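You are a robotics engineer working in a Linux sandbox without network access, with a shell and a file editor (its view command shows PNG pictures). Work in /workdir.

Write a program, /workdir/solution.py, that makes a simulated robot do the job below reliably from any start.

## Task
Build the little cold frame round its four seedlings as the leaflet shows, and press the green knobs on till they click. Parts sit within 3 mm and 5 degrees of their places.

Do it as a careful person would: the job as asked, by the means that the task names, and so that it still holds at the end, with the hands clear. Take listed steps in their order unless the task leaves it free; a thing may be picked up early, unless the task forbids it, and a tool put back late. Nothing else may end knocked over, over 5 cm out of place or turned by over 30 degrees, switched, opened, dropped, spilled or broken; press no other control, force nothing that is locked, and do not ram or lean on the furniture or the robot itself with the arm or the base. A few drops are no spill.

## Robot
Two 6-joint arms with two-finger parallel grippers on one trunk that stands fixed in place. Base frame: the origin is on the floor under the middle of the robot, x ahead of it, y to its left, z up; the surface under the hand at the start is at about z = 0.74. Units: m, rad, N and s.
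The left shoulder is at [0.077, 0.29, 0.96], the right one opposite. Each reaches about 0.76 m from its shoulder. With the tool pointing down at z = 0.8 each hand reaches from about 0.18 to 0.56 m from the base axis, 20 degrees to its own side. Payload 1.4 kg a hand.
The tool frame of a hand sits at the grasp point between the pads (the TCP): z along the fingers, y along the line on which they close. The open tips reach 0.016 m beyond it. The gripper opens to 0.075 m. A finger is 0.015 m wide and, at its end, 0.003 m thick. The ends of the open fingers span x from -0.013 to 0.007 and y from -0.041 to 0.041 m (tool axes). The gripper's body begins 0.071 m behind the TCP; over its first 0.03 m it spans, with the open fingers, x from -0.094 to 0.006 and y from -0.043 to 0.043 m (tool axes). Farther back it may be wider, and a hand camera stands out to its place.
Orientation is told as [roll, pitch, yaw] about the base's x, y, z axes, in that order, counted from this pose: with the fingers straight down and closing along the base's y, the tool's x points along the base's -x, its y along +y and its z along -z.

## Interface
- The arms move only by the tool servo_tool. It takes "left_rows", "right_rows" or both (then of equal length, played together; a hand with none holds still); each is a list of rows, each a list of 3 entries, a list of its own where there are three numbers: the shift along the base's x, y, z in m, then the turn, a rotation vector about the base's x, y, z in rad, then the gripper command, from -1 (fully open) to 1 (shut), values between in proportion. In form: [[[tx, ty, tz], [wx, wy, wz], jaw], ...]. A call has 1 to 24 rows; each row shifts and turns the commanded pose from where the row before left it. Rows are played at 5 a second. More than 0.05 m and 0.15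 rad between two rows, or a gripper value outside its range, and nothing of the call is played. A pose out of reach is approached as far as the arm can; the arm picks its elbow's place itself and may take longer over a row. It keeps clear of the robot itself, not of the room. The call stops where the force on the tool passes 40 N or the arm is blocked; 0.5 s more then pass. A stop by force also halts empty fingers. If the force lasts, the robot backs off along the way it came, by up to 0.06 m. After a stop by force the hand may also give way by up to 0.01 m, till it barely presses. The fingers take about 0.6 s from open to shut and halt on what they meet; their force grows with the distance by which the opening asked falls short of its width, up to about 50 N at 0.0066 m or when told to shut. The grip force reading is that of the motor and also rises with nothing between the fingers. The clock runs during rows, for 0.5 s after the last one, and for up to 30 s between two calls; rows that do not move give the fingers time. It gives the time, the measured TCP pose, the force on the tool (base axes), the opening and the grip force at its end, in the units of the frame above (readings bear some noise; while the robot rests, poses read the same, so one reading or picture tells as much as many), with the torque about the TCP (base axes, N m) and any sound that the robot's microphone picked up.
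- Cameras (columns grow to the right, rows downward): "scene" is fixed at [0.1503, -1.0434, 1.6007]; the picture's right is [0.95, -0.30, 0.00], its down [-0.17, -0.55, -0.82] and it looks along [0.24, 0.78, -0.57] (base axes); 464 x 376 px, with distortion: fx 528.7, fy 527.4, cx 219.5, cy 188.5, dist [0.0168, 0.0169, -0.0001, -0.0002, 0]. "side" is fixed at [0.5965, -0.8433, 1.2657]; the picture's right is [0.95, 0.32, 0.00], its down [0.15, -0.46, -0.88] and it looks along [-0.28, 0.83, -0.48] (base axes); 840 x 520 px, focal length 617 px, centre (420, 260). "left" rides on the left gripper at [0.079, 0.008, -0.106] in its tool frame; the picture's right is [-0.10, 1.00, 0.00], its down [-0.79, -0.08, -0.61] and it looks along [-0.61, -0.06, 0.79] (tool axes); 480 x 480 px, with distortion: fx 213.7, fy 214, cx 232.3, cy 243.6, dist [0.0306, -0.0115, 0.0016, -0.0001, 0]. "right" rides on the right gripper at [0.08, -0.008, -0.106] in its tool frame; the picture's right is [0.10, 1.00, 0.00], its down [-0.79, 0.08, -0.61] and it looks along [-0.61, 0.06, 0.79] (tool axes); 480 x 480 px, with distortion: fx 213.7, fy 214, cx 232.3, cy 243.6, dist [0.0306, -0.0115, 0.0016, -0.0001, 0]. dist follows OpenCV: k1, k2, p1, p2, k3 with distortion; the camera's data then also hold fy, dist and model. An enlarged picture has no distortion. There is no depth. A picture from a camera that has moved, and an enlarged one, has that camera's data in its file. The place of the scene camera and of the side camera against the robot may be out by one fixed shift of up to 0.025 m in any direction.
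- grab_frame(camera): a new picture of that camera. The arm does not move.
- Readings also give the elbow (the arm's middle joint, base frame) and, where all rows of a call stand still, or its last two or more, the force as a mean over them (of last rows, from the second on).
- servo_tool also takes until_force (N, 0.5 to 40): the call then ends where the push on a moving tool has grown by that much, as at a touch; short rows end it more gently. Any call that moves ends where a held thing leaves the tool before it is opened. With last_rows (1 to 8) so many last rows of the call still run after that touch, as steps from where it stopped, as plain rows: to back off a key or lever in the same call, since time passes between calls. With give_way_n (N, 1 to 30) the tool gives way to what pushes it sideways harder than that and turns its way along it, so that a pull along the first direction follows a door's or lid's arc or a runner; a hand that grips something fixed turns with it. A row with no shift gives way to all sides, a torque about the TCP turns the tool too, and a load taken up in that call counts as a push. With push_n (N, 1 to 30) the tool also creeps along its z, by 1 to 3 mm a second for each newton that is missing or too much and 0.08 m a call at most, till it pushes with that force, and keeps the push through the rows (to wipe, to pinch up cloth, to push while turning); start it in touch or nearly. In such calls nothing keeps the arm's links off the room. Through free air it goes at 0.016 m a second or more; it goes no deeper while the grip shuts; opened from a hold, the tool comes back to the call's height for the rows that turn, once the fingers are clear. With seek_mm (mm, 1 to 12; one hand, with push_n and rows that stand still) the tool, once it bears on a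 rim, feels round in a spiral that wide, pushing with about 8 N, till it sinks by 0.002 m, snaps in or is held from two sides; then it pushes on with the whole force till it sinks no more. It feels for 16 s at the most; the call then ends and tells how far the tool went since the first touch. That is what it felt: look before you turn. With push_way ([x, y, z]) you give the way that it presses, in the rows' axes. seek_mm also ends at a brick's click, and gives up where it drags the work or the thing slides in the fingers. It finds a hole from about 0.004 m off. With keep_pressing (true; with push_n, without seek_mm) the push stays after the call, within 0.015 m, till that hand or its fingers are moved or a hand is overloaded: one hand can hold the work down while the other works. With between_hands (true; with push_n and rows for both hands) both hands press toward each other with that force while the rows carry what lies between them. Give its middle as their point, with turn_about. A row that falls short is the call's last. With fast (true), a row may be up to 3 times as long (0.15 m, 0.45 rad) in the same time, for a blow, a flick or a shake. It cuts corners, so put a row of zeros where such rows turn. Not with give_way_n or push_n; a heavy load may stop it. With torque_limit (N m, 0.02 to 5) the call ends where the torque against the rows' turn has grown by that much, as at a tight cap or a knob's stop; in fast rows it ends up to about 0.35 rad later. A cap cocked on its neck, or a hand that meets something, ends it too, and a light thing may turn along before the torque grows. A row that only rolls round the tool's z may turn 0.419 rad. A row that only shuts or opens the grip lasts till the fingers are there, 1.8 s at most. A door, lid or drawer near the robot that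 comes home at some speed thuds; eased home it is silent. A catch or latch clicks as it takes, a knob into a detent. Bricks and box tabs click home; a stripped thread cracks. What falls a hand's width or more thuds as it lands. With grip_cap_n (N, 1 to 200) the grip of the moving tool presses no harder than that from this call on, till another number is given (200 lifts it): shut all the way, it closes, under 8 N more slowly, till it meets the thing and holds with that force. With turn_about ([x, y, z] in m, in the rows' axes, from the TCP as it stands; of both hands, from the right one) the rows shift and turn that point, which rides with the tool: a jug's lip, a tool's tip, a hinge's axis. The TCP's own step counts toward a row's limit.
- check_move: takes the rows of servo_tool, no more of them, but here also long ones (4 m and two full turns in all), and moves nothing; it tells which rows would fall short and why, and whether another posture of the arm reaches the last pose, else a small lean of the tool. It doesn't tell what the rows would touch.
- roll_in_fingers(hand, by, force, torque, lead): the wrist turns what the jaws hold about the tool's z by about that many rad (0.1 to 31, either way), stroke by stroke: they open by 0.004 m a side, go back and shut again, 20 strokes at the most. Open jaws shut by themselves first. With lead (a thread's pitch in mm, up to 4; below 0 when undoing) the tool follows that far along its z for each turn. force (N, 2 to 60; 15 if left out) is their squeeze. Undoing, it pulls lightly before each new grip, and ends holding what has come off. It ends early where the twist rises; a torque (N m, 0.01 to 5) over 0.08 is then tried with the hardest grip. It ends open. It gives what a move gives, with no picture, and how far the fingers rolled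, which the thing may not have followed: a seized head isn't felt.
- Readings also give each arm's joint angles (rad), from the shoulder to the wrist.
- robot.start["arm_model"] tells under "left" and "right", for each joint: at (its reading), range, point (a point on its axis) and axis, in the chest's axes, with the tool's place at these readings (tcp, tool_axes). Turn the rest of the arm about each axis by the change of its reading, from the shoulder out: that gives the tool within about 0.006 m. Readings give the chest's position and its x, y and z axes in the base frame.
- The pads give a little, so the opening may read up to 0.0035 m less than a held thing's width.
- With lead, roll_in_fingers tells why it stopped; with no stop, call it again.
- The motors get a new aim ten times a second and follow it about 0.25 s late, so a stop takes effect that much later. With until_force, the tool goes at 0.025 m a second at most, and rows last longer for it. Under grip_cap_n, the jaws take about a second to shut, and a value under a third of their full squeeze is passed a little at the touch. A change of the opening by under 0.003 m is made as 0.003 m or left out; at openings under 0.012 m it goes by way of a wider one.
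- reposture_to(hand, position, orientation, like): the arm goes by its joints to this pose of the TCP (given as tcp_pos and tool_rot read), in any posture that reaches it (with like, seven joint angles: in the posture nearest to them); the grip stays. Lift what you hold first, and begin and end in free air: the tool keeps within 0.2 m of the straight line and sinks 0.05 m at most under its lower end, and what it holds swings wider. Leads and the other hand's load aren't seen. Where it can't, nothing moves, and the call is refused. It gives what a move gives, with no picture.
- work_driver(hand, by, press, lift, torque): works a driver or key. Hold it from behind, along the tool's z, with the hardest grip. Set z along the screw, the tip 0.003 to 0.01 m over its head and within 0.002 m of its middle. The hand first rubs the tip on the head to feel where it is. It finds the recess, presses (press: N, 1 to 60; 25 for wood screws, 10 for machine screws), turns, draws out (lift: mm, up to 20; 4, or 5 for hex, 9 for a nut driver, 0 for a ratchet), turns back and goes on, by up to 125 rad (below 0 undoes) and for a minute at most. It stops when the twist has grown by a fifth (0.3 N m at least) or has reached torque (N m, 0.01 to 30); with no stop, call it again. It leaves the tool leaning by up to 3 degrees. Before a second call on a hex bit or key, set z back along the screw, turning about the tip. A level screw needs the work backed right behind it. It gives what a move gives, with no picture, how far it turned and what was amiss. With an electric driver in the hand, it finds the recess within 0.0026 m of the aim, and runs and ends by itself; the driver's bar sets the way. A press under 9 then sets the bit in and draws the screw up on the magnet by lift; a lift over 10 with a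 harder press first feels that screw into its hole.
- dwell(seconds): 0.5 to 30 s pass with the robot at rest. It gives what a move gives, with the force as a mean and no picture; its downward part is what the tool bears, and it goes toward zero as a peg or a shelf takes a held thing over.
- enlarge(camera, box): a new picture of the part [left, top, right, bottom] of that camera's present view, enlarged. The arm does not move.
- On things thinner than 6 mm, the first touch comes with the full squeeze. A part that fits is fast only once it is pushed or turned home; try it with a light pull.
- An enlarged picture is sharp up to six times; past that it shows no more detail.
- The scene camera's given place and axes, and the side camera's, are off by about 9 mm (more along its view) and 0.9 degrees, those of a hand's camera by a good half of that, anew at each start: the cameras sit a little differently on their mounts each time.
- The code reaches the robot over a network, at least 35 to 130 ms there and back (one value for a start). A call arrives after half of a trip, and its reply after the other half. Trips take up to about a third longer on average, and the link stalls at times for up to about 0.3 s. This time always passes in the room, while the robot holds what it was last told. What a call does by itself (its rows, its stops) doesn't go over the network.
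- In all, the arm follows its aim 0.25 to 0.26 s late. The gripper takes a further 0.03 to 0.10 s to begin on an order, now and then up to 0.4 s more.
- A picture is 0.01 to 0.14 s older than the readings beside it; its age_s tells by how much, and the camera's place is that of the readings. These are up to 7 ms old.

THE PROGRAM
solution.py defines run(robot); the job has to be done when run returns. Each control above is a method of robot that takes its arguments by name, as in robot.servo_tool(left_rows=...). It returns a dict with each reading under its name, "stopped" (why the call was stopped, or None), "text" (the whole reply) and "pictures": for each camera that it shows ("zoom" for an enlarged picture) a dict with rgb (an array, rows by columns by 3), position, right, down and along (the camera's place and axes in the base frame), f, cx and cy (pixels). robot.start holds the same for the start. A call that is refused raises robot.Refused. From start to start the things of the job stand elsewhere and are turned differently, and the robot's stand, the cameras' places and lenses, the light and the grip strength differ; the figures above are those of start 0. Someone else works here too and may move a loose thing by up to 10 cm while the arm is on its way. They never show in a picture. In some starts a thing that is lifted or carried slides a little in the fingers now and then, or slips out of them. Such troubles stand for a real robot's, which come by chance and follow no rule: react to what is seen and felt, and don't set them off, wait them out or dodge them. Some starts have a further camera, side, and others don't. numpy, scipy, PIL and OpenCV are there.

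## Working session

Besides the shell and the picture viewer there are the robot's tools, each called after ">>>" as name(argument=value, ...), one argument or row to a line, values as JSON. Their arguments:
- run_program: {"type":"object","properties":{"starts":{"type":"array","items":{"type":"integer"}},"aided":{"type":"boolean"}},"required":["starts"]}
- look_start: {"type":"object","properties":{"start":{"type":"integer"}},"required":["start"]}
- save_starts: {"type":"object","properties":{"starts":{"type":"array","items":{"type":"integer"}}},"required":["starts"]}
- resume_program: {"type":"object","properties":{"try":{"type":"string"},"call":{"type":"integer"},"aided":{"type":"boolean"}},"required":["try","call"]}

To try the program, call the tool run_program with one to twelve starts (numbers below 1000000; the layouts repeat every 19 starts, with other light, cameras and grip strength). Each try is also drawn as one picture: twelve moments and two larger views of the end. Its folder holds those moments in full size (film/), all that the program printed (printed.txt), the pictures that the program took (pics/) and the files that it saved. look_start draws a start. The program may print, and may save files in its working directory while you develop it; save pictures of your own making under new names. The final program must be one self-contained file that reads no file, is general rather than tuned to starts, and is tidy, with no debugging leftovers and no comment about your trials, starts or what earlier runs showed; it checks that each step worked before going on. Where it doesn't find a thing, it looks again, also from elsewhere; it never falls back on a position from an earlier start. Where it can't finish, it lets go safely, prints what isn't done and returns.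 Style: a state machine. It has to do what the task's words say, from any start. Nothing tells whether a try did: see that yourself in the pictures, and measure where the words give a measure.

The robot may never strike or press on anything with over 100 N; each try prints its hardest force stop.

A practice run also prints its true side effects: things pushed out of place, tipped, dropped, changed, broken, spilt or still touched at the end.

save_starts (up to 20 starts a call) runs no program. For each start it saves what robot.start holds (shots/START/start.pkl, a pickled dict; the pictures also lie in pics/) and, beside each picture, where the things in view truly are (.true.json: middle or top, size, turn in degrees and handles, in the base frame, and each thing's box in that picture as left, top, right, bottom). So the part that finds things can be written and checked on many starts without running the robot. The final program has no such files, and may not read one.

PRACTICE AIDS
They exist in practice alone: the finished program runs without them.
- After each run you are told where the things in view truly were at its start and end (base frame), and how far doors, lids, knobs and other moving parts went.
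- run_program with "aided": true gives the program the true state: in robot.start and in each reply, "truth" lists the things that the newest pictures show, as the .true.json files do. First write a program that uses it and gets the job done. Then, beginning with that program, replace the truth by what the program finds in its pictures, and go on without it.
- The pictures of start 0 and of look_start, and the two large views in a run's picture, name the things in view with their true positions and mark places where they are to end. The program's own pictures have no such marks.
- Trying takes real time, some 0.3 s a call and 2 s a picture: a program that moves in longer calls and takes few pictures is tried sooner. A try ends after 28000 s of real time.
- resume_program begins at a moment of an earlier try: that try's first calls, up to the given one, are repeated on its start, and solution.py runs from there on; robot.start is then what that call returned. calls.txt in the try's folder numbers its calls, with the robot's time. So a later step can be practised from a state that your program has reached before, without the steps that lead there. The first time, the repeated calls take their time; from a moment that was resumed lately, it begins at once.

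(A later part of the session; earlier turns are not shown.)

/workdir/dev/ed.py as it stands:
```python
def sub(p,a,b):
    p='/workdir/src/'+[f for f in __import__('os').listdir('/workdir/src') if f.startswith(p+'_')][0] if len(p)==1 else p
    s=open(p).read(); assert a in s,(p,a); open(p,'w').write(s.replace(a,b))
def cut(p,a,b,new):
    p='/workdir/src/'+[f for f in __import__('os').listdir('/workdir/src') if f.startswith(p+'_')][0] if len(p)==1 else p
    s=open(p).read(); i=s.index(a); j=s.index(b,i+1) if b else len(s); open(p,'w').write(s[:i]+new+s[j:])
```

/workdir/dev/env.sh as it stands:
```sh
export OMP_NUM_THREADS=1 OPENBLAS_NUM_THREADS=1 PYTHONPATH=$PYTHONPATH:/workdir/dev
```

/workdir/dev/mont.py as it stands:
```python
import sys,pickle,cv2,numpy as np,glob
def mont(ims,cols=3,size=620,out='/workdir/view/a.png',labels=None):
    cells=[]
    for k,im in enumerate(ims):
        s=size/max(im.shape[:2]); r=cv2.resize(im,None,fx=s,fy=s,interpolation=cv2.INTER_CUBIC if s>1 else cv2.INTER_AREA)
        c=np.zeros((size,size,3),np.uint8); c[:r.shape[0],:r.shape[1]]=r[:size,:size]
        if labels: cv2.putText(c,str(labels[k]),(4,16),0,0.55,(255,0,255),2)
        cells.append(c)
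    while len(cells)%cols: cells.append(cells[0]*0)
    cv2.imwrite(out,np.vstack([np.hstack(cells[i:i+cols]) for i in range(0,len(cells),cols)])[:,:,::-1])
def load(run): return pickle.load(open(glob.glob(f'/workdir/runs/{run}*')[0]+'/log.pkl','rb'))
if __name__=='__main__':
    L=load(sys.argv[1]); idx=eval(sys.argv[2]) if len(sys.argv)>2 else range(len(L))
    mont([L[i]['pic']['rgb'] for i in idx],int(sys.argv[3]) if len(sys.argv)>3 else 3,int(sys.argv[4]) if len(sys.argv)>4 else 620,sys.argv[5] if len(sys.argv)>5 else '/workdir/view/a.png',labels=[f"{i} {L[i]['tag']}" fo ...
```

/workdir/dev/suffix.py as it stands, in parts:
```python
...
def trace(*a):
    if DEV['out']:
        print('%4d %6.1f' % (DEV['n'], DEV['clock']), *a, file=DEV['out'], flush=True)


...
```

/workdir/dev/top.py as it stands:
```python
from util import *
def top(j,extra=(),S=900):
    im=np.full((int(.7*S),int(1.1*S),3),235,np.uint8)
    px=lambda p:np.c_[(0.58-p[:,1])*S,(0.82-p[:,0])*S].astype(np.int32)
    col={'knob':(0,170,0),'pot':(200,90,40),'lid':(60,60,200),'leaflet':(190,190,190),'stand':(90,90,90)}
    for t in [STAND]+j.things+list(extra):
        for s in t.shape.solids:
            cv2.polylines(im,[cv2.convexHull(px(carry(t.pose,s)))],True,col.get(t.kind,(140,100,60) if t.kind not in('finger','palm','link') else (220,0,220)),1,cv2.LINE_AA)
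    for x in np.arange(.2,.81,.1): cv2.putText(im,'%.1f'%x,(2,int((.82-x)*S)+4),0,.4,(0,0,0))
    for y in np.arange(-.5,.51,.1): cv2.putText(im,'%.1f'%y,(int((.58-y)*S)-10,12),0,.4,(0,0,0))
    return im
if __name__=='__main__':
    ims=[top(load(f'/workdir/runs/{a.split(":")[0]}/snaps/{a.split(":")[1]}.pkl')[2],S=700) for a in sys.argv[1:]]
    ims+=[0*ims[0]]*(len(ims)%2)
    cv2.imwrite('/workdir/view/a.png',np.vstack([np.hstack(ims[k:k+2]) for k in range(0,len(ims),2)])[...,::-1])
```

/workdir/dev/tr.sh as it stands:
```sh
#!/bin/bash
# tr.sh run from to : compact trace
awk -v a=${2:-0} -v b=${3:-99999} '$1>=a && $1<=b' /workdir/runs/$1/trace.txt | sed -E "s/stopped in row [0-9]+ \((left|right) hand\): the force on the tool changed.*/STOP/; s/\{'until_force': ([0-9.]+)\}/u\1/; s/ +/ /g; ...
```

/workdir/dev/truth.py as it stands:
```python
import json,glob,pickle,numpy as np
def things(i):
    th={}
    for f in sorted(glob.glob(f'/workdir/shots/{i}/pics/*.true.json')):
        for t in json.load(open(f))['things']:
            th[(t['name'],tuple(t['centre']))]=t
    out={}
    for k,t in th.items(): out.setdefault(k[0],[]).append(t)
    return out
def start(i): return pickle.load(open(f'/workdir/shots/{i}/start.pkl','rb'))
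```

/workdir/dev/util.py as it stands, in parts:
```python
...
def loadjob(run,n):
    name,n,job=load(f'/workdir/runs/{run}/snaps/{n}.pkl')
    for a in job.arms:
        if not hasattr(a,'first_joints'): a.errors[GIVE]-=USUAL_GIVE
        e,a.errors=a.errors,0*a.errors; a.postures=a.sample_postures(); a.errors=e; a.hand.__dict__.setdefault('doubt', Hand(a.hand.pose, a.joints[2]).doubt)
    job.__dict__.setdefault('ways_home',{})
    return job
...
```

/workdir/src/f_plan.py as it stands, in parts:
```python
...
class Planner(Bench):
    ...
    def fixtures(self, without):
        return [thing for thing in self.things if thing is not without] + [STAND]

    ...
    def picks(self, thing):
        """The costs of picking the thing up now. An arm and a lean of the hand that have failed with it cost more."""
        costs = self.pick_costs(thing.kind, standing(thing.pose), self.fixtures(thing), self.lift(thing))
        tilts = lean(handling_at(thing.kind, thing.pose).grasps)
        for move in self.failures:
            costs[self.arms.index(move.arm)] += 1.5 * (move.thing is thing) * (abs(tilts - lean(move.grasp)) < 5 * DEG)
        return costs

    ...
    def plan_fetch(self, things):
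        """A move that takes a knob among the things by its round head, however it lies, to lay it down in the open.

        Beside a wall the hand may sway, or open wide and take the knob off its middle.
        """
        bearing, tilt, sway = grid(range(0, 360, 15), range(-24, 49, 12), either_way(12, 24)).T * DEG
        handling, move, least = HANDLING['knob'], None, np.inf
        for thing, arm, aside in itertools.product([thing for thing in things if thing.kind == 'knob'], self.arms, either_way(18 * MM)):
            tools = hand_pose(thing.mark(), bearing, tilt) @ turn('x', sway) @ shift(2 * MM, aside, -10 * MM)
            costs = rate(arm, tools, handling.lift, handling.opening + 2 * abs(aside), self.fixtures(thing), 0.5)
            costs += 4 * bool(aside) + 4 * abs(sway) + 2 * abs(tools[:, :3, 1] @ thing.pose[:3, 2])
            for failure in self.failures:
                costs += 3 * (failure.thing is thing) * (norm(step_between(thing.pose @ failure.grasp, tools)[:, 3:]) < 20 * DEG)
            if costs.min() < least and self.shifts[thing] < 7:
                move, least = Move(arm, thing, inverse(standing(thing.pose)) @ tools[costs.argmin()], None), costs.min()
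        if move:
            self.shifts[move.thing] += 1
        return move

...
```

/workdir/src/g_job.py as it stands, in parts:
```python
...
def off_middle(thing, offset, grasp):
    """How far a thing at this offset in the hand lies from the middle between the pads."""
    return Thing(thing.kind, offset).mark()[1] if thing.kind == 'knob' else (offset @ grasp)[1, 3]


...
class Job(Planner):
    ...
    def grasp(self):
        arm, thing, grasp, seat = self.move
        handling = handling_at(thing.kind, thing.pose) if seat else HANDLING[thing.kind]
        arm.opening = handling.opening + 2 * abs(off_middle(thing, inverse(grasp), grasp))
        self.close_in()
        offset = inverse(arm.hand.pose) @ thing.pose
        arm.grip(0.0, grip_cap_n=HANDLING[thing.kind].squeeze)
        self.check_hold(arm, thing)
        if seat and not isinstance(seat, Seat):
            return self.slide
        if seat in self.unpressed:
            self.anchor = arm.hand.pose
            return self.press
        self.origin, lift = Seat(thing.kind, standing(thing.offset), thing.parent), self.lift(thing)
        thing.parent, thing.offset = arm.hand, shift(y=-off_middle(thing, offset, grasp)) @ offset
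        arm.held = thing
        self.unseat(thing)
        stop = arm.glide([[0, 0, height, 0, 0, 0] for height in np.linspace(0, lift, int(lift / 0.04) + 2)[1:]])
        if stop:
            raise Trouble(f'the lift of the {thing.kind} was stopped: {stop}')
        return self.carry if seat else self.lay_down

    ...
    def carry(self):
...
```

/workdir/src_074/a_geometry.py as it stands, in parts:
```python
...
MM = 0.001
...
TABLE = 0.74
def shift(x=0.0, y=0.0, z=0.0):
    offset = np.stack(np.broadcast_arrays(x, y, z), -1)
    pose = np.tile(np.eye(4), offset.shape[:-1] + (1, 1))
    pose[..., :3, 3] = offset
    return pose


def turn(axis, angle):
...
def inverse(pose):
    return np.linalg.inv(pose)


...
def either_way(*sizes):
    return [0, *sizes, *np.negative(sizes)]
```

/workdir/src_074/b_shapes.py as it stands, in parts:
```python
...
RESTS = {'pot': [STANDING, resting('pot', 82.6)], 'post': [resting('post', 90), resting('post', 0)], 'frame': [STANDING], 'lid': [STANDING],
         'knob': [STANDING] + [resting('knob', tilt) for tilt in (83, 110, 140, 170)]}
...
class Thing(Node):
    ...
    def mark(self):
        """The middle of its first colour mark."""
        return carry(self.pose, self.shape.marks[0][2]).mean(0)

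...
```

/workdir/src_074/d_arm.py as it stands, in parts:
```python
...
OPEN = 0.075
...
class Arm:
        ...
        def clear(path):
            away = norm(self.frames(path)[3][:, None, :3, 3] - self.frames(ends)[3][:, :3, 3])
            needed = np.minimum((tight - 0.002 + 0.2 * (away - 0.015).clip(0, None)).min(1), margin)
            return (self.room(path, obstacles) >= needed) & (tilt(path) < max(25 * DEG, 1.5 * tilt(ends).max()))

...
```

>>> run_program(
  starts=[211,241,217,218,219,220,221,223,224,225,226,227],
)

```text
start 211: the program ran to its end; ended at 924 s after 805 calls; force stops 0; side effects: none; picture: runs/077_start211/film.png
truly, at the start (base frame, m): frame base middle [0.355, 0.015, 0.751], turned -91.0 degrees; potted seedling middle [0.616, -0.165, 0.776], turned 34.0 degrees; potted seedling middle [0.415, -0.152, 0.776], turned 13.0 degrees; potted seedling middle [0.361, -0.423, 0.776], turned 114.0 degrees; potted seedling middle [0.385, -0.286, 0.776], turned -63.0 degrees; corner post middle [0.496, -0.118, 0.814], turned 179.0 degrees; corner post middle [0.495, -0.174, 0.814], turned 89.0 degrees; corner post middle [0.494, -0.23, 0.814], turned 179.0 degrees; corner post middle [0.494, -0.286, 0.814], turned 89.0 degrees; short pane middle [0.426, 0.301, 0.791], turned -73.0 degrees; short pane middle [0.465, 0.312, 0.791], turned -73.0 degrees; long pane middle [0.503, 0.324, 0.791], turned -73.0 degrees; long pane middle [0.541, 0.335, 0.791], turned -73.0 degrees; top frame middle [0.275, 0.298, 0.748], turned -89.0 degrees; frame lid middle [0.277, -0.185, 0.755], turned -91.0 degrees; frame lid middle [0.283, -0.312, 0.755], turned -97.0 degrees
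truly, at the end (base frame, m): frame base middle [0.355, 0.015, 0.751], turned -91.0 degrees; potted seedling middle [0.385, -0.027, 0.788], turned 49.0 degrees; potted seedling middle [0.323, -0.027, 0.788], turned -33.0 degrees; potted seedling middle [0.326, 0.058, 0.788], turned -127.0 degrees; potted seedling middle [0.384, 0.056, 0.788], turned -154.0 degrees; corner post middle [0.421, 0.109, 0.814], turned 179.0 degrees; corner post middle [0.288, -0.079, 0.814], turned 0.0 degrees; corner post middle [0.291, 0.111, 0.814], turned -91.0 degrees; corner post middle [0.418, -0.081, 0.814], turned 90.0 degrees; short pane middle [0.354, -0.08, 0.807], turned -1.0 degrees; short pane middle [0.356, 0.11, 0.807], turned -1.0 degrees; long pane middle [0.42, 0.014, 0.807], turned -91.0 degrees; long pane middle [0.289, 0.016, 0.807], turned -91.0 degrees; top frame middle [0.355, 0.015, 0.862], turned -91.0 degrees; frame lid middle [0.354, 0.06, 0.88], turned -91.0 degrees; frame lid middle [0.353, -0.03, 0.88], turned -91.0 degrees
Done: all parts are in their places, and each knob has clicked.
done {'pot': 4, 'post': 4, 'short pane': 2, 'long pane': 2, 'frame': 1, 'knob': 4, 'lid': 2} cpu 158 mem 394

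start 241: the program ran to its end; ended at 1196 s after 995 calls; force stops 0; side effects: none; picture: runs/077_start241/film.png
truly, at the start (base frame, m): frame base middle [0.49, 0.07, 0.751], turned -90.0 degrees; potted seedling middle [0.643, 0.119, 0.776], turned -116.0 degrees; potted seedling middle [0.513, -0.332, 0.776], turned 133.0 degrees; potted seedling middle [0.5, -0.095, 0.776], turned 61.0 degrees; potted seedling middle [0.412, -0.395, 0.776], turned 104.0 degrees; corner post middle [0.599, -0.12, 0.814], turned -175.0 degrees; corner post middle [0.604, -0.176, 0.814], turned 95.0 degrees; corner post middle [0.609, -0.232, 0.814], turned -175.0 degrees; corner post middle [0.614, -0.288, 0.814], turned 95.0 degrees; short pane middle [0.544, 0.353, 0.791], turned -82.0 degrees; short pane middle [0.584, 0.359, 0.791], turned -82.0 degrees; long pane middle [0.623, 0.364, 0.791], turned -82.0 degrees; long pane middle [0.663, 0.37, 0.791], turned -82.0 degrees; top frame middle [0.409, 0.366, 0.748], turned -91.0 degrees; frame lid middle [0.359, -0.125, 0.755], turned -82.0 degrees; frame lid middle [0.383, -0.25, 0.755], turned -142.0 degrees
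truly, at the end (base frame, m): frame base middle [0.452, 0.064, 0.751], turned -67.0 degrees; potted seedling middle [0.462, 0.115, 0.788], turned 148.0 degrees; potted seedling middle [0.441, 0.014, 0.788], turned -165.0 degrees; potted seedling middle [0.408, 0.091, 0.788], turned 99.0 degrees; potted seedling middle [0.497, 0.037, 0.788], turned -158.0 degrees; corner post middle [0.475, 0.177, 0.814], turned -157.0 degrees; corner post middle [0.429, -0.049, 0.814], turned 23.0 degrees; corner post middle [0.355, 0.126, 0.814], turned -67.0 degrees; corner post middle [0.549, 0.002, 0.814], turned 113.0 degrees; short pane middle [0.489, -0.023, 0.807], turned 23.0 degrees; short pane middle [0.415, 0.152, 0.807], turned 23.0 degrees; long pane middle [0.512, 0.09, 0.807], turned -67.0 degrees; long pane middle [0.392, 0.039, 0.807], turned -67.0 degrees; top frame middle [0.452, 0.064, 0.862], turned -67.0 degrees; frame lid middle [0.434, 0.106, 0.88], turned -67.0 degrees; frame lid middle [0.469, 0.023, 0.88], turned -67.0 degrees
162 grasp Setback: the pot is not where it should be.
Done: all parts are in their places, and each knob has clicked.
done {'pot': 4, 'post': 4, 'short pane': 2, 'long pane': 2, 'frame': 1, 'knob': 4, 'lid': 2} cpu 183 mem 788

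start 217: the program ran to its end; ended at 1012 s after 808 calls; force stops 0; side effects: none; picture: runs/077_start217/film.png
truly, at the start (base frame, m): frame base middle [0.44, 0.17, 0.751], turned -90.0 degrees; potted seedling middle [0.281, -0.294, 0.776], turned 114.0 degrees; potted seedling middle [0.411, -0.307, 0.776], turned 103.0 degrees; potted seedling middle [0.58, 0.183, 0.776], turned -65.0 degrees; potted seedling middle [0.629, -0.28, 0.776], turned 132.0 degrees; corner post middle [0.525, -0.054, 0.814], turned 164.0 degrees; corner post middle [0.51, -0.108, 0.814], turned 74.0 degrees; corner post middle [0.495, -0.162, 0.814], turned 164.0 degrees; corner post middle [0.48, -0.216, 0.814], turned 74.0 degrees; short pane middle [0.475, 0.482, 0.791], turned -95.0 degrees; short pane middle [0.515, 0.479, 0.791], turned -95.0 degrees; long pane middle [0.555, 0.475, 0.791], turned -95.0 degrees; long pane middle [0.594, 0.472, 0.791], turned -95.0 degrees; top frame middle [0.348, 0.446, 0.748], turned -89.0 degrees; frame lid middle [0.31, -0.027, 0.755], turned 22.0 degrees; frame lid middle [0.327, -0.176, 0.755], turned -10.0 degrees
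truly, at the end (base frame, m): frame base middle [0.44, 0.17, 0.751], turned -90.0 degrees; potted seedling middle [0.411, 0.213, 0.788], turned 99.0 degrees; potted seedling middle [0.411, 0.127, 0.788], turned -152.0 degrees; potted seedling middle [0.47, 0.212, 0.788], turned -50.0 degrees; potted seedling middle [0.47, 0.129, 0.788], turned -137.0 degrees; corner post middle [0.505, 0.075, 0.814], turned 90.0 degrees; corner post middle [0.505, 0.265, 0.814], turned 180.0 degrees; corner post middle [0.375, 0.265, 0.814], turned -90.0 degrees; corner post middle [0.375, 0.075, 0.814], turned 0.0 degrees; short pane middle [0.44, 0.075, 0.807], turned -180.0 degrees; short pane middle [0.44, 0.265, 0.807], turned 180.0 degrees; long pane middle [0.504, 0.169, 0.807], turned 90.0 degrees; long pane middle [0.374, 0.169, 0.807], turned 90.0 degrees; top frame middle [0.44, 0.17, 0.862], turned -90.0 degrees; frame lid middle [0.44, 0.126, 0.88], turned 90.0 degrees; frame lid middle [0.439, 0.214, 0.88], turned 90.0 degrees
Done: all parts are in their places, and each knob has clicked.
done {'pot': 4, 'post': 4, 'short pane': 2, 'long pane': 2, 'frame': 1, 'knob': 4, 'lid': 2} cpu 175 mem 398

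start 218: the program ran to its end; ended at 1089 s after 956 calls; force stops 0; side effects: none; picture: runs/077_start218/film.png
truly, at the start (base frame, m): frame base middle [0.459, 0.136, 0.751], turned -89.0 degrees; potted seedling middle [0.618, 0.076, 0.776], turned 178.0 degrees; potted seedling middle [0.741, -0.093, 0.776], turned -166.0 degrees; potted seedling middle [0.471, -0.355, 0.776], turned -17.0 degrees; potted seedling middle [0.441, -0.262, 0.776], turned -74.0 degrees; corner post middle [0.546, -0.071, 0.814], turned 177.0 degrees; corner post middle [0.543, -0.127, 0.814], turned 87.0 degrees; corner post middle [0.54, -0.183, 0.814], turned 177.0 degrees; corner post middle [0.537, -0.239, 0.814], turned 87.0 degrees; short pane middle [0.478, 0.379, 0.791], turned -89.0 degrees; short pane middle [0.518, 0.379, 0.791], turned -89.0 degrees; long pane middle [0.558, 0.38, 0.791], turned -89.0 degrees; long pane middle [0.598, 0.38, 0.791], turned -89.0 degrees; top frame middle [0.343, 0.401, 0.748], turned -99.0 degrees; frame lid middle [0.345, -0.07, 0.755], turned -99.0 degrees; frame lid middle [0.322, -0.183, 0.755], turned -82.0 degrees
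truly, at the end (base frame, m): frame base middle [0.459, 0.136, 0.751], turned -89.0 degrees; potted seedling middle [0.431, 0.093, 0.788], turned 164.0 degrees; potted seedling middle [0.489, 0.096, 0.788], turned -89.0 degrees; potted seedling middle [0.488, 0.18, 0.788], turned 29.0 degrees; potted seedling middle [0.428, 0.178, 0.788], turned 17.0 degrees; corner post middle [0.522, 0.232, 0.814], turned -178.0 degrees; corner post middle [0.526, 0.042, 0.814], turned 91.0 degrees; corner post middle [0.392, 0.23, 0.814], turned -89.0 degrees; corner post middle [0.396, 0.04, 0.814], turned 1.0 degrees; short pane middle [0.462, 0.041, 0.807], turned -179.0 degrees; short pane middle [0.457, 0.231, 0.807], turned -179.0 degrees; long pane middle [0.394, 0.135, 0.807], turned 91.0 degrees; long pane middle [0.525, 0.137, 0.807], turned 91.0 degrees; top frame middle [0.459, 0.136, 0.862], turned -89.0 degrees; frame lid middle [0.459, 0.18, 0.88], turned -89.0 degrees; frame lid middle [0.459, 0.092, 0.88], turned -88.0 degrees
Done: all parts are in their places, and each knob has clicked.
done {'pot': 4, 'post': 4, 'short pane': 2, 'long pane': 2, 'frame': 1, 'knob': 4, 'lid': 2} cpu 171 mem 450

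start 219: the program ran to its end; ended at 1085 s after 877 calls; force stops 0; side effects: none; picture: runs/077_start219/film.png
truly, at the start (base frame, m): frame base middle [0.456, 0.16, 0.751], turned 82.0 degrees; potted seedling middle [0.404, -0.264, 0.776], turned -26.0 degrees; potted seedling middle [0.564, -0.281, 0.776], turned 167.0 degrees; potted seedling middle [0.31, -0.348, 0.776], turned 0.0 degrees; potted seedling middle [0.305, -0.219, 0.776], turned -28.0 degrees; corner post middle [0.559, -0.009, 0.814], turned -178.0 degrees; corner post middle [0.561, -0.065, 0.814], turned 92.0 degrees; corner post middle [0.563, -0.121, 0.814], turned -178.0 degrees; corner post middle [0.564, -0.177, 0.814], turned 92.0 degrees; short pane middle [0.502, 0.417, 0.791], turned -82.0 degrees; short pane middle [0.541, 0.423, 0.791], turned -82.0 degrees; long pane middle [0.581, 0.429, 0.791], turned -82.0 degrees; long pane middle [0.621, 0.435, 0.791], turned -82.0 degrees; top frame middle [0.357, 0.461, 0.748], turned 76.0 degrees; frame lid middle [0.347, -0.035, 0.755], turned -92.0 degrees; frame lid middle [0.391, -0.128, 0.755], turned -84.0 degrees
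truly, at the end (base frame, m): frame base middle [0.445, 0.153, 0.751], turned 89.0 degrees; potted seedling middle [0.416, 0.197, 0.788], turned 78.0 degrees; potted seedling middle [0.414, 0.111, 0.788], turned -150.0 degrees; potted seedling middle [0.475, 0.112, 0.788], turned -16.0 degrees; potted seedling middle [0.477, 0.195, 0.788], turned 15.0 degrees; corner post middle [0.508, 0.057, 0.814], turned 89.0 degrees; corner post middle [0.511, 0.247, 0.814], turned 179.0 degrees; corner post middle [0.381, 0.25, 0.814], turned -92.0 degrees; corner post middle [0.378, 0.06, 0.814], turned -1.0 degrees; short pane middle [0.444, 0.059, 0.807], turned 179.0 degrees; short pane middle [0.447, 0.248, 0.807], turned 179.0 degrees; long pane middle [0.38, 0.154, 0.807], turned 89.0 degrees; long pane middle [0.51, 0.152, 0.807], turned 89.0 degrees; top frame middle [0.445, 0.153, 0.862], turned 89.0 degrees; frame lid middle [0.444, 0.109, 0.88], turned -91.0 degrees; frame lid middle [0.446, 0.198, 0.88], turned -91.0 degrees
Done: all parts are in their places, and each knob has clicked.
done {'pot': 4, 'post': 4, 'short pane': 2, 'long pane': 2, 'frame': 1, 'knob': 4, 'lid': 2} cpu 191 mem 399

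start 220: the program ran to its end; ended at 1044 s after 855 calls; force stops 0; side effects: none; picture: runs/077_start220/film.png
truly, at the start (base frame, m): frame base middle [0.402, 0.148, 0.751], turned 2.0 degrees; potted seedling middle [0.49, 0.009, 0.776], turned -110.0 degrees; potted seedling middle [0.748, -0.264, 0.776], turned -77.0 degrees; potted seedling middle [0.467, -0.395, 0.776], turned -51.0 degrees; potted seedling middle [0.282, -0.283, 0.776], turned 165.0 degrees; corner post middle [0.487, -0.09, 0.814], turned -172.0 degrees; corner post middle [0.495, -0.146, 0.814], turned 98.0 degrees; corner post middle [0.502, -0.201, 0.814], turned -172.0 degrees; corner post middle [0.51, -0.256, 0.814], turned 98.0 degrees; short pane middle [0.491, 0.4, 0.791], turned -101.0 degrees; short pane middle [0.53, 0.392, 0.791], turned -101.0 degrees; long pane middle [0.569, 0.385, 0.791], turned -101.0 degrees; long pane middle [0.609, 0.377, 0.791], turned -101.0 degrees; top frame middle [0.35, 0.399, 0.748], turned -84.0 degrees; frame lid middle [0.386, -0.276, 0.755], turned 93.0 degrees; frame lid middle [0.34, -0.122, 0.755], turned -72.0 degrees
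truly, at the end (base frame, m): frame base middle [0.402, 0.148, 0.751], turned 2.0 degrees; potted seedling middle [0.443, 0.178, 0.788], turned -91.0 degrees; potted seedling middle [0.447, 0.12, 0.788], turned 14.0 degrees; potted seedling middle [0.361, 0.117, 0.788], turned 27.0 degrees; potted seedling middle [0.36, 0.177, 0.788], turned -59.0 degrees; corner post middle [0.495, 0.215, 0.814], turned -178.0 degrees; corner post middle [0.499, 0.086, 0.814], turned 92.0 degrees; corner post middle [0.305, 0.21, 0.814], turned -88.0 degrees; corner post middle [0.309, 0.079, 0.814], turned 2.0 degrees; short pane middle [0.497, 0.151, 0.807], turned 92.0 degrees; short pane middle [0.307, 0.144, 0.807], turned 92.0 degrees; long pane middle [0.4, 0.212, 0.807], turned -178.0 degrees; long pane middle [0.404, 0.083, 0.807], turned -178.0 degrees; top frame middle [0.402, 0.147, 0.862], turned -178.0 degrees; frame lid middle [0.357, 0.145, 0.88], turned -178.0 degrees; frame lid middle [0.447, 0.148, 0.88], turned 2.0 degrees
140 grasp Setback: the pot is not where it should be.
Done: all parts are in their places, and each knob has clicked.
done {'pot': 4, 'post': 4, 'short pane': 2, 'long pane': 2, 'frame': 1, 'knob': 4, 'lid': 2} cpu 173 mem 364

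start 221: the program ran to its end; ended at 1200 s after 923 calls; force stops 0; side effects: none; picture: runs/077_start221/film.png
truly, at the start (base frame, m): frame base middle [0.448, 0.042, 0.751], turned -2.0 degrees; potted seedling middle [0.63, -0.011, 0.776], turned 107.0 degrees; potted seedling middle [0.452, -0.379, 0.776], turned -97.0 degrees; potted seedling middle [0.533, -0.456, 0.776], turned -111.0 degrees; potted seedling middle [0.373, -0.46, 0.776], turned -58.0 degrees; corner post middle [0.511, -0.139, 0.814], turned -150.0 degrees; corner post middle [0.54, -0.188, 0.814], turned 120.0 degrees; corner post middle [0.568, -0.236, 0.814], turned -150.0 degrees; corner post middle [0.596, -0.284, 0.814], turned 120.0 degrees; short pane middle [0.51, 0.319, 0.791], turned -93.0 degrees; short pane middle [0.55, 0.317, 0.791], turned -93.0 degrees; long pane middle [0.59, 0.315, 0.791], turned -93.0 degrees; long pane middle [0.63, 0.312, 0.791], turned -93.0 degrees; top frame middle [0.372, 0.338, 0.748], turned -89.0 degrees; frame lid middle [0.344, -0.178, 0.755], turned -73.0 degrees; frame lid middle [0.345, -0.297, 0.755], turned -83.0 degrees
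truly, at the end (base frame, m): frame base middle [0.353, 0.066, 0.751], turned 0.0 degrees; potted seedling middle [0.393, 0.096, 0.788], turned 62.0 degrees; potted seedling middle [0.311, 0.095, 0.788], turned -22.0 degrees; potted seedling middle [0.311, 0.037, 0.788], turned -36.0 degrees; potted seedling middle [0.395, 0.035, 0.788], turned 16.0 degrees; corner post middle [0.257, 0.001, 0.814], turned -1.0 degrees; corner post middle [0.448, 0.131, 0.814], turned 180.0 degrees; corner post middle [0.258, 0.131, 0.814], turned -89.0 degrees; corner post middle [0.448, 0.001, 0.814], turned 90.0 degrees; short pane middle [0.448, 0.065, 0.807], turned 90.0 degrees; short pane middle [0.258, 0.066, 0.807], turned 90.0 degrees; long pane middle [0.354, 0.131, 0.807], turned 180.0 degrees; long pane middle [0.353, 0.001, 0.807], turned 180.0 degrees; top frame middle [0.353, 0.066, 0.862], turned 180.0 degrees; frame lid middle [0.398, 0.065, 0.88], turned -1.0 degrees; frame lid middle [0.308, 0.066, 0.88], turned 0.0 degrees
130 grasp Setback: the base is not where it should be.
Done: all parts are in their places, and each knob has clicked.
done {'pot': 4, 'post': 4, 'short pane': 2, 'long pane': 2, 'frame': 1, 'knob': 4, 'lid': 2} cpu 198 mem 517

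start 223: the program ran to its end; ended at 1065 s after 903 calls; force stops 0; side effects: none; picture: runs/077_start223/film.png
truly, at the start (base frame, m): frame base middle [0.446, 0.173, 0.751], turned -88.0 degrees; potted seedling middle [0.678, -0.044, 0.776], turned 73.0 degrees; potted seedling middle [0.602, 0.117, 0.776], turned 134.0 degrees; potted seedling middle [0.297, -0.264, 0.776], turned 179.0 degrees; potted seedling middle [0.466, -0.242, 0.776], turned 81.0 degrees; corner post middle [0.531, 0.007, 0.814], turned 179.0 degrees; corner post middle [0.53, -0.049, 0.814], turned 89.0 degrees; corner post middle [0.529, -0.105, 0.814], turned 179.0 degrees; corner post middle [0.529, -0.161, 0.814], turned 89.0 degrees; short pane middle [0.484, 0.454, 0.791], turned -90.0 degrees; short pane middle [0.524, 0.455, 0.791], turned -90.0 degrees; long pane middle [0.564, 0.455, 0.791], turned -90.0 degrees; long pane middle [0.604, 0.455, 0.791], turned -90.0 degrees; top frame middle [0.348, 0.449, 0.748], turned -92.0 degrees; frame lid middle [0.386, -0.017, 0.755], turned -100.0 degrees; frame lid middle [0.304, -0.141, 0.755], turned 97.0 degrees
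truly, at the end (base frame, m): frame base middle [0.447, 0.173, 0.751], turned -88.0 degrees; potted seedling middle [0.48, 0.132, 0.788], turned 121.0 degrees; potted seedling middle [0.416, 0.214, 0.788], turned 162.0 degrees; potted seedling middle [0.475, 0.215, 0.788], turned -102.0 degrees; potted seedling middle [0.419, 0.129, 0.788], turned 99.0 degrees; corner post middle [0.378, 0.266, 0.814], turned -87.0 degrees; corner post middle [0.515, 0.08, 0.814], turned 92.0 degrees; corner post middle [0.508, 0.271, 0.814], turned -178.0 degrees; corner post middle [0.385, 0.076, 0.814], turned 1.0 degrees; short pane middle [0.45, 0.078, 0.807], turned -178.0 degrees; short pane middle [0.444, 0.269, 0.807], turned -178.0 degrees; long pane middle [0.382, 0.171, 0.807], turned 92.0 degrees; long pane middle [0.512, 0.175, 0.807], turned 92.0 degrees; top frame middle [0.447, 0.173, 0.862], turned -88.0 degrees; frame lid middle [0.445, 0.217, 0.88], turned -88.0 degrees; frame lid middle [0.449, 0.129, 0.88], turned 93.0 degrees
174 grasp Setback: the pot is not where it should be.
Done: all parts are in their places, and each knob has clicked.
done {'pot': 4, 'post': 4, 'short pane': 2, 'long pane': 2, 'frame': 1, 'knob': 4, 'lid': 2} cpu 172 mem 341

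start 224: the program ran to its end; ended at 1246 s after 976 calls; force stops 0; side effects: none; picture: runs/077_start224/film.png
truly, at the start (base frame, m): frame base middle [0.434, 0.161, 0.751], turned -83.0 degrees; potted seedling middle [0.752, -0.027, 0.776], turned -171.0 degrees; potted seedling middle [0.453, -0.103, 0.776], turned -23.0 degrees; potted seedling middle [0.427, -0.193, 0.776], turned -155.0 degrees; potted seedling middle [0.391, -0.326, 0.776], turned 97.0 degrees; corner post middle [0.543, -0.02, 0.814], turned 175.0 degrees; corner post middle [0.538, -0.076, 0.814], turned 85.0 degrees; corner post middle [0.534, -0.132, 0.814], turned 175.0 degrees; corner post middle [0.529, -0.187, 0.814], turned 85.0 degrees; short pane middle [0.496, 0.446, 0.791], turned -81.0 degrees; short pane middle [0.536, 0.452, 0.791], turned -81.0 degrees; long pane middle [0.575, 0.459, 0.791], turned -81.0 degrees; long pane middle [0.615, 0.465, 0.791], turned -81.0 degrees; top frame middle [0.355, 0.484, 0.748], turned -93.0 degrees; frame lid middle [0.317, -0.03, 0.755], turned -91.0 degrees; frame lid middle [0.302, -0.171, 0.755], turned -82.0 degrees
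truly, at the end (base frame, m): frame base middle [0.434, 0.161, 0.751], turned -83.0 degrees; potted seedling middle [0.398, 0.2, 0.788], turned -149.0 degrees; potted seedling middle [0.458, 0.205, 0.788], turned -62.0 degrees; potted seedling middle [0.41, 0.117, 0.788], turned -88.0 degrees; potted seedling middle [0.47, 0.123, 0.788], turned 89.0 degrees; corner post middle [0.487, 0.263, 0.814], turned -172.0 degrees; corner post middle [0.51, 0.074, 0.814], turned 97.0 degrees; corner post middle [0.358, 0.247, 0.814], turned -83.0 degrees; corner post middle [0.38, 0.058, 0.814], turned 7.0 degrees; short pane middle [0.446, 0.066, 0.807], turned -173.0 degrees; short pane middle [0.423, 0.255, 0.807], turned -173.0 degrees; long pane middle [0.499, 0.168, 0.807], turned 97.0 degrees; long pane middle [0.369, 0.153, 0.807], turned 97.0 degrees; top frame middle [0.433, 0.16, 0.862], turned -83.0 degrees; frame lid middle [0.429, 0.205, 0.88], turned -83.0 degrees; frame lid middle [0.438, 0.116, 0.88], turned -83.0 degrees
707 insert Setback: the knob does not go in.
Done: all parts are in their places, and each knob has clicked.
done {'pot': 4, 'post': 4, 'short pane': 2, 'long pane': 2, 'frame': 1, 'knob': 4, 'lid': 2} cpu 175 mem 452

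start 225: the program ran to its end; ended at 1130 s after 863 calls; force stops 0; side effects: none; picture: runs/077_start225/film.png
truly, at the start (base frame, m): frame base middle [0.429, 0.036, 0.751], turned -177.0 degrees; potted seedling middle [0.402, -0.134, 0.776], turned -78.0 degrees; potted seedling middle [0.371, -0.323, 0.776], turned -18.0 degrees; potted seedling middle [0.369, -0.226, 0.776], turned 72.0 degrees; potted seedling middle [0.259, -0.411, 0.776], turned 162.0 degrees; corner post middle [0.514, -0.116, 0.814], turned 179.0 degrees; corner post middle [0.513, -0.172, 0.814], turned 89.0 degrees; corner post middle [0.512, -0.228, 0.814], turned 179.0 degrees; corner post middle [0.511, -0.284, 0.814], turned 89.0 degrees; short pane middle [0.432, 0.255, 0.791], turned -92.0 degrees; short pane middle [0.472, 0.254, 0.791], turned -92.0 degrees; long pane middle [0.511, 0.252, 0.791], turned -92.0 degrees; long pane middle [0.551, 0.251, 0.791], turned -92.0 degrees; top frame middle [0.309, 0.309, 0.748], turned -88.0 degrees; frame lid middle [0.268, -0.123, 0.755], turned 84.0 degrees; frame lid middle [0.268, -0.228, 0.755], turned -96.0 degrees
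truly, at the end (base frame, m): frame base middle [0.429, 0.036, 0.751], turned -177.0 degrees; potted seedling middle [0.388, 0.003, 0.788], turned -15.0 degrees; potted seedling middle [0.386, 0.063, 0.788], turned -30.0 degrees; potted seedling middle [0.472, 0.007, 0.788], turned 76.0 degrees; potted seedling middle [0.469, 0.068, 0.788], turned -45.0 degrees; corner post middle [0.52, 0.106, 0.814], turned -175.0 degrees; corner post middle [0.337, -0.034, 0.814], turned 3.0 degrees; corner post middle [0.33, 0.096, 0.814], turned -87.0 degrees; corner post middle [0.527, -0.024, 0.814], turned 94.0 degrees; short pane middle [0.524, 0.041, 0.807], turned -87.0 degrees; short pane middle [0.333, 0.031, 0.807], turned -87.0 degrees; long pane middle [0.432, -0.029, 0.807], turned 3.0 degrees; long pane middle [0.425, 0.1, 0.807], turned 3.0 degrees; top frame middle [0.429, 0.037, 0.862], turned -177.0 degrees; frame lid middle [0.473, 0.039, 0.88], turned 3.0 degrees; frame lid middle [0.383, 0.034, 0.88], turned -177.0 degrees
676 grasp Setback: the knob is not where it should be.
Done: all parts are in their places, and each knob has clicked.
done {'pot': 4, 'post': 4, 'short pane': 2, 'long pane': 2, 'frame': 1, 'knob': 4, 'lid': 2} cpu 172 mem 513

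start 226: the program ran to its end; ended at 1218 s after 1033 calls; force stops 0; side effects: none; picture: runs/077_start226/film.png
truly, at the start (base frame, m): frame base middle [0.489, 0.064, 0.751], turned -89.0 degrees; potted seedling middle [0.554, -0.385, 0.776], turned -47.0 degrees; potted seedling middle [0.461, -0.32, 0.776], turned -139.0 degrees; potted seedling middle [0.665, 0.059, 0.776], turned -13.0 degrees; potted seedling middle [0.37, -0.325, 0.776], turned -151.0 degrees; corner post middle [0.599, -0.104, 0.814], turned -172.0 degrees; corner post middle [0.607, -0.159, 0.814], turned 98.0 degrees; corner post middle [0.614, -0.215, 0.814], turned -172.0 degrees; corner post middle [0.622, -0.27, 0.814], turned 98.0 degrees; short pane middle [0.524, 0.274, 0.791], turned -73.0 degrees; short pane middle [0.562, 0.285, 0.791], turned -73.0 degrees; long pane middle [0.601, 0.297, 0.791], turned -73.0 degrees; long pane middle [0.639, 0.308, 0.791], turned -73.0 degrees; top frame middle [0.382, 0.368, 0.748], turned -95.0 degrees; frame lid middle [0.413, -0.125, 0.755], turned -77.0 degrees; frame lid middle [0.361, -0.227, 0.755], turned -94.0 degrees
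truly, at the end (base frame, m): frame base middle [0.448, 0.07, 0.751], turned -65.0 degrees; potted seedling middle [0.437, 0.019, 0.788], turned 7.0 degrees; potted seedling middle [0.404, 0.096, 0.788], turned -84.0 degrees; potted seedling middle [0.459, 0.121, 0.788], turned -48.0 degrees; potted seedling middle [0.493, 0.046, 0.788], turned -172.0 degrees; corner post middle [0.468, 0.184, 0.814], turned -155.0 degrees; corner post middle [0.429, -0.044, 0.814], turned 25.0 degrees; corner post middle [0.35, 0.129, 0.814], turned -65.0 degrees; corner post middle [0.547, 0.011, 0.814], turned 114.0 degrees; short pane middle [0.489, -0.016, 0.807], turned 25.0 degrees; short pane middle [0.409, 0.157, 0.807], turned 25.0 degrees; long pane middle [0.508, 0.097, 0.807], turned -65.0 degrees; long pane middle [0.39, 0.042, 0.807], turned -65.0 degrees; top frame middle [0.449, 0.071, 0.862], turned -65.0 degrees; frame lid middle [0.467, 0.029, 0.88], turned -65.0 degrees; frame lid middle [0.429, 0.111, 0.88], turned -65.0 degrees
Done: all parts are in their places, and each knob has clicked.
done {'pot': 4, 'post': 4, 'short pane': 2, 'long pane': 2, 'frame': 1, 'knob': 4, 'lid': 2} cpu 183 mem 921

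start 227: the program ran to its end; ended at 1778 s after 1204 calls; force stops 0; side effects: none; picture: runs/077_start227/film.png
truly, at the start (base frame, m): frame base middle [0.443, 0.17, 0.751], turned -75.0 degrees; potted seedling middle [0.689, -0.199, 0.776], turned -45.0 degrees; potted seedling middle [0.427, -0.125, 0.776], turned -27.0 degrees; potted seedling middle [0.561, -0.296, 0.776], turned -134.0 degrees; potted seedling middle [0.339, -0.232, 0.776], turned 58.0 degrees; corner post middle [0.534, -0.02, 0.814], turned 175.0 degrees; corner post middle [0.529, -0.076, 0.814], turned 85.0 degrees; corner post middle [0.524, -0.132, 0.814], turned 175.0 degrees; corner post middle [0.52, -0.187, 0.814], turned 85.0 degrees; short pane middle [0.466, 0.423, 0.791], turned -83.0 degrees; short pane middle [0.505, 0.428, 0.791], turned -83.0 degrees; long pane middle [0.545, 0.432, 0.791], turned -83.0 degrees; long pane middle [0.585, 0.437, 0.791], turned -83.0 degrees; top frame middle [0.33, 0.438, 0.748], turned -91.0 degrees; frame lid middle [0.453, -0.293, 0.755], turned 1.0 degrees; frame lid middle [0.312, -0.101, 0.755], turned -158.0 degrees
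truly, at the end (base frame, m): frame base middle [0.444, 0.17, 0.751], turned -75.0 degrees; potted seedling middle [0.484, 0.138, 0.788], turned 15.0 degrees; potted seedling middle [0.403, 0.203, 0.788], turned 18.0 degrees; potted seedling middle [0.424, 0.123, 0.788], turned -92.0 degrees; potted seedling middle [0.463, 0.217, 0.788], turned 72.0 degrees; corner post middle [0.531, 0.094, 0.814], turned 105.0 degrees; corner post middle [0.404, 0.062, 0.814], turned 14.0 degrees; corner post middle [0.357, 0.245, 0.814], turned -75.0 degrees; corner post middle [0.482, 0.278, 0.814], turned -165.0 degrees; short pane middle [0.468, 0.078, 0.807], turned -166.0 degrees; short pane middle [0.42, 0.262, 0.807], turned -165.0 degrees; long pane middle [0.381, 0.154, 0.807], turned 104.0 degrees; long pane middle [0.507, 0.185, 0.807], turned 105.0 degrees; top frame middle [0.443, 0.17, 0.862], turned -76.0 degrees; frame lid middle [0.453, -0.293, 0.755], turned 1.0 degrees; frame lid middle [0.312, -0.101, 0.755], turned -158.0 degrees
76 carry Setback: the knob is not where it should be.
743 choose Setback: no grasp gets a knob to its place.
776 choose Setback: no grasp gets a knob to its place.
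812 choose Setback: no grasp gets a knob to its place.
847 choose Setback: no grasp gets a knob to its place.
883 choose Setback: no grasp gets a knob to its place.
919 choose Setback: no grasp gets a knob to its place.
955 choose Setback: no grasp gets a knob to its place.
991 choose Setback: no grasp gets a knob to its place.
1026 choose Setback: no grasp gets a knob to its place.
1061 choose Setback: no grasp gets a knob to its place.
1096 choose Setback: no grasp gets a knob to its place.
1132 choose Setback: no grasp gets a knob to its place.
1168 choose Setback: no grasp gets a knob to its place.
1203 choose Setback: no grasp gets a knob to its place.
Stopped after too many setbacks.
Not done: 1 x knob, 2 x lid.
done {'pot': 4, 'post': 4, 'short pane': 2, 'long pane': 2, 'frame': 1, 'knob': 3, 'lid': 0} cpu 300 mem 888
```

```bash
cd /workdir/dev; . ./env.sh; for s in 211 241 217 218 219 220 221 223 225 226; do rm -rf ../runs/077_start$s/{pics,fits,film}; done; W=150 bash tr.sh 077_start227 56 125 | grep -v "^[0-9]* fit" | grep "STATE\|TROUBLE\|seek\|green\|spot knob\|JUMP.*knob\|left the\|thud" | head -30; W=150 bash tr.sh 077_start227 735 815 | grep "seek\|green\|JUMP.*knob"; python top.py 077_start227:$(ls ../runs/077_start227/snaps | sed 's/.pkl//' | sort -n | awk '$1>100' | head -1) 077_start227:743
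```

```text
59 spot knob [[249.0, 89.0], [299.0, 218.0], [590.0, 174.0], [584.0, 252.0]]
63 STATE choose mem 234
63 STATE grasp left knob [299.4 218.1 740. ] to [300. 60. 740.] tilt 0
75 STATE carry
76 l 1 rows {} at [297.0, 218.1, 831.4] F [0.1, -0.1, -0.9] w 0.0 g 44.2 stopped in row 1 (left hand): the held thing left the tool; the commanded p 
76 TROUBLE the knob is not where it should be
76 STATE recover
79 STATE choose mem 551
79 STATE survey
108 green [320. 245. 750.] 2.96
112 green [320. 245. 755.] 6.29
112 JUMP 32 examine knob [0.82] 38.2/97.0 [313.79 251.48 745.72] [ 0.61 -0.79 0.09]
112 seek knob True [313.86 251.51 749.52] lean 85 False
112 STATE choose mem 551
112 STATE grasp left pot [ 339.37 -233.59 740. ] to [462. 218. 752.] tilt 40
121 STATE carry
125 STATE insert
772 green [320. 245. 755.] 2.00
776 green [320. 245. 755.] 5.56
776 JUMP 206 examine knob [0.79] 6.3/1.9 [313.3 252.28 744.95] [ 0.61 -0.79 0.1 ]
776 seek knob True [313.34 252.54 749.29] lean 84 False
808 green [320. 245. 750.] 2.82
812 green [320. 245. 750.] 5.97
812 JUMP 211 examine knob [0.73] 5.3/2.5 [314.11 253.63 743.92] [ 0.6 -0.79 0.11]
812 seek knob True [314.18 253.67 749.23] lean 84 False
```

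View /workdir/view/a.png

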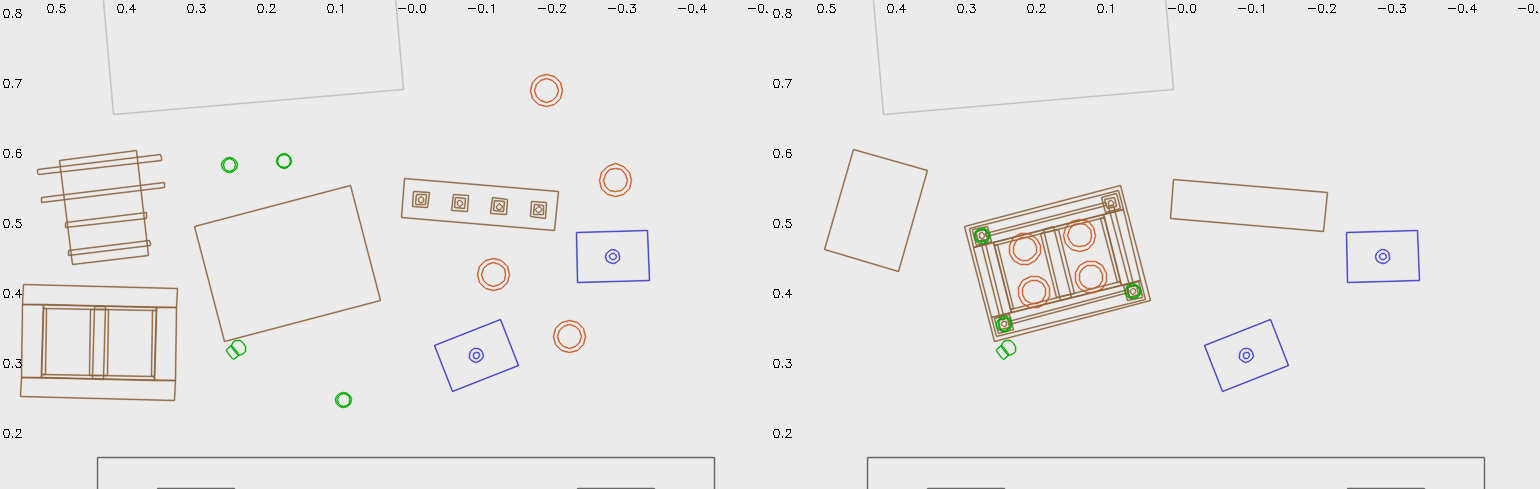

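```bash
cd /workdir/dev; . ./env.sh; grep -n "def either_way" -A4 ../src/*.py; grep -n "def clearance" -A28 ../src/*.py | cut -d- -f3- | cut -c1-170; cat > k3.py <<'E'
from util import *
import sys,collections
runs=sys.argv[1:]
tot=collections.Counter()
for run in runs:
    L=[l for l in open(f'../runs/{run}/trace.txt') if 'STATE grasp' in l]
    n=int([l.split()[0] for l in L if ' knob ' in l][-1])
    j=loadjob(run,n); k=j.move.thing
    if k.parent: continue
    rng=np.random.default_rng(1); out=[]
    for s in range(12):
        a=s*np.pi/6+.1; d=np.array([np.cos(a),np.sin(a)]); gap=rng.choice([0,0,.004,.01]); d=d/np.max(abs(d)/(np.array([.115,.085])+.011+gap))
        p=carry(j.base.pose,np.r_[d,0][None])[0]
        pose=shift(p[0],p[1],TABLE)@turn('z',rng.uniform(0,6.28))@RESTS['knob'][rng.integers(0,4)]
        k.offset=pose; m=k.mark(); k.offset=shift(p[0]-m[0],p[1]-m[1])@pose
        j.shifts.clear(); j.failures=[]
        if np.isfinite(j.picks(k).min()): r='ok'
        else:
            mv=j.plan_fetch([k]); r='NONE' if not mv else 'f%.0f'%abs(off_middle(k,inverse(mv.grasp),mv.grasp)*1000)
        tot[r]+=1
        if r=='NONE': out.append('(%.0f,%.0f,%.0f)'%(p[0]*1e3,p[1]*1e3,gap*1e3))
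    print(run,(j.base.pose[:2,3]*1e3).round(),*out,flush=True)
print(tot)
E
(python k3.py 077_start{211,217,218} > /tmp/o1 & python k3.py 077_start{220,221,226} > /tmp/o2; wait); cat /tmp/o1 /tmp/o2
```

```text
../src/a_geometry.py:101:def either_way(*sizes):
../src/a_geometry.py-102-    return [0, *sizes, *np.negative(sizes)]
../src/b_shapes.py:298:def clearance(movers, things, table=True, enough=0.04):
    """For each of the movers' stacked poses the least distance from the table and the things, exact up to enough."""
    least, boxes = enough, [(thing, thing.corners().min(0) - enough, thing.corners().max(0) + enough) for thing in things]
    for mover in movers:
        poses = mover.pose.reshape(-1, 4, 4)
        points = poses[:, :3, :3] @ mover.shape.skin.T + poses[:, :3, 3:]
        lows, highs = points.min(2), points.max(2)
        least = np.minimum(least, lows[:, 2] - TABLE * table)
        for thing, low, high in boxes:
            close = np.flatnonzero(((highs > low) & (lows < high)).all(1))
            if len(close):
                rows, columns = np.nonzero(((points[close] > low[:, None]) & (points[close] < high[:, None])).all(1))
                inside = carry(inverse(thing.pose), points[close[rows], :, columns])
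                np.minimum.at(least, close[rows], thing.shape.distance(inside))
    return least
077_start211 [352.  13.] (257,59,0) (256,6,0) (251,-57,4) (441,-114,0) (450,81,0)
077_start217 [441. 167.] (531,41,0) (547,119,10) (547,177,10) (537,236,0) (497,293,0)
077_start218 [459. 134.] (552,10,0) (566,88,10) (565,147,10) (554,205,0) (514,261,0)
Counter({'NONE': 15, 'f0': 12, 'ok': 6, 'f18': 3})
077_start220 [405. 142.] (530,157,0) (267,200,10) (269,125,10) (476,47,0) (532,88,0)
077_start226 [450.  69.] (386,179,0) (344,69,0) (366,21,0) (584,-8,0) (566,69,10) (542,122,10) (509,172,0) (450,207,0)
Counter({'NONE': 13, 'f0': 7, 'ok': 4})
```

```bash
cd /workdir/dev; . ./env.sh; python - <<'E'
from ed import *
sub('f',"range(-24, 49, 12), either_way(12, 24))","range(-24, 61, 12), either_way(12, 24, 36))")
sub('f',"self.arms, either_way(18 * MM)):","self.arms, either_way(18 * MM, 30 * MM)):")
sub('f',"handling.lift, handling.opening + 2 * abs(aside), self.fixtures(thing), 0.5)","handling.lift, min(handling.opening + 2 * abs(aside), OPEN), self.fixtures(thing), 0.5)")
sub('f',"costs += 4 * bool(aside) + 4 * abs(sway)","costs += 0.22 * abs(aside) / MM + 4 * abs(sway)")
sub('g',"arm.opening = handling.opening + 2 * abs(off_middle(thing, inverse(grasp), grasp))","arm.opening = min(handling.opening + 2 * abs(off_middle(thing, inverse(grasp), grasp)), OPEN)")
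E
time (python k3.py 077_start{211,217,218} > /tmp/o1 & python k3.py 077_start{220,223,226} > /tmp/o2; wait); cat /tmp/o1 /tmp/o2
```

```text
077_start211 [352.  13.] (257,59,0) (256,6,0) (251,-57,4) (450,81,0)
077_start217 [441. 167.] (531,41,0) (537,236,0)
077_start218 [459. 134.] (552,10,0) (566,88,10) (565,147,10) (554,205,0)
Counter({'f0': 12, 'NONE': 10, 'ok': 6, 'f30': 6, 'f18': 2})
077_start220 [405. 142.] (530,157,0) (532,88,0)
077_start223 [443. 171.] (348,157,0) (539,49,0) (536,244,0)
077_start226 [450.  69.] (584,-8,0) (509,172,0) (450,207,0)
Counter({'f30': 13, 'f0': 9, 'NONE': 8, 'ok': 6})
real	2m26.941s
user	3m43.577s
sys	1m0.101s
```

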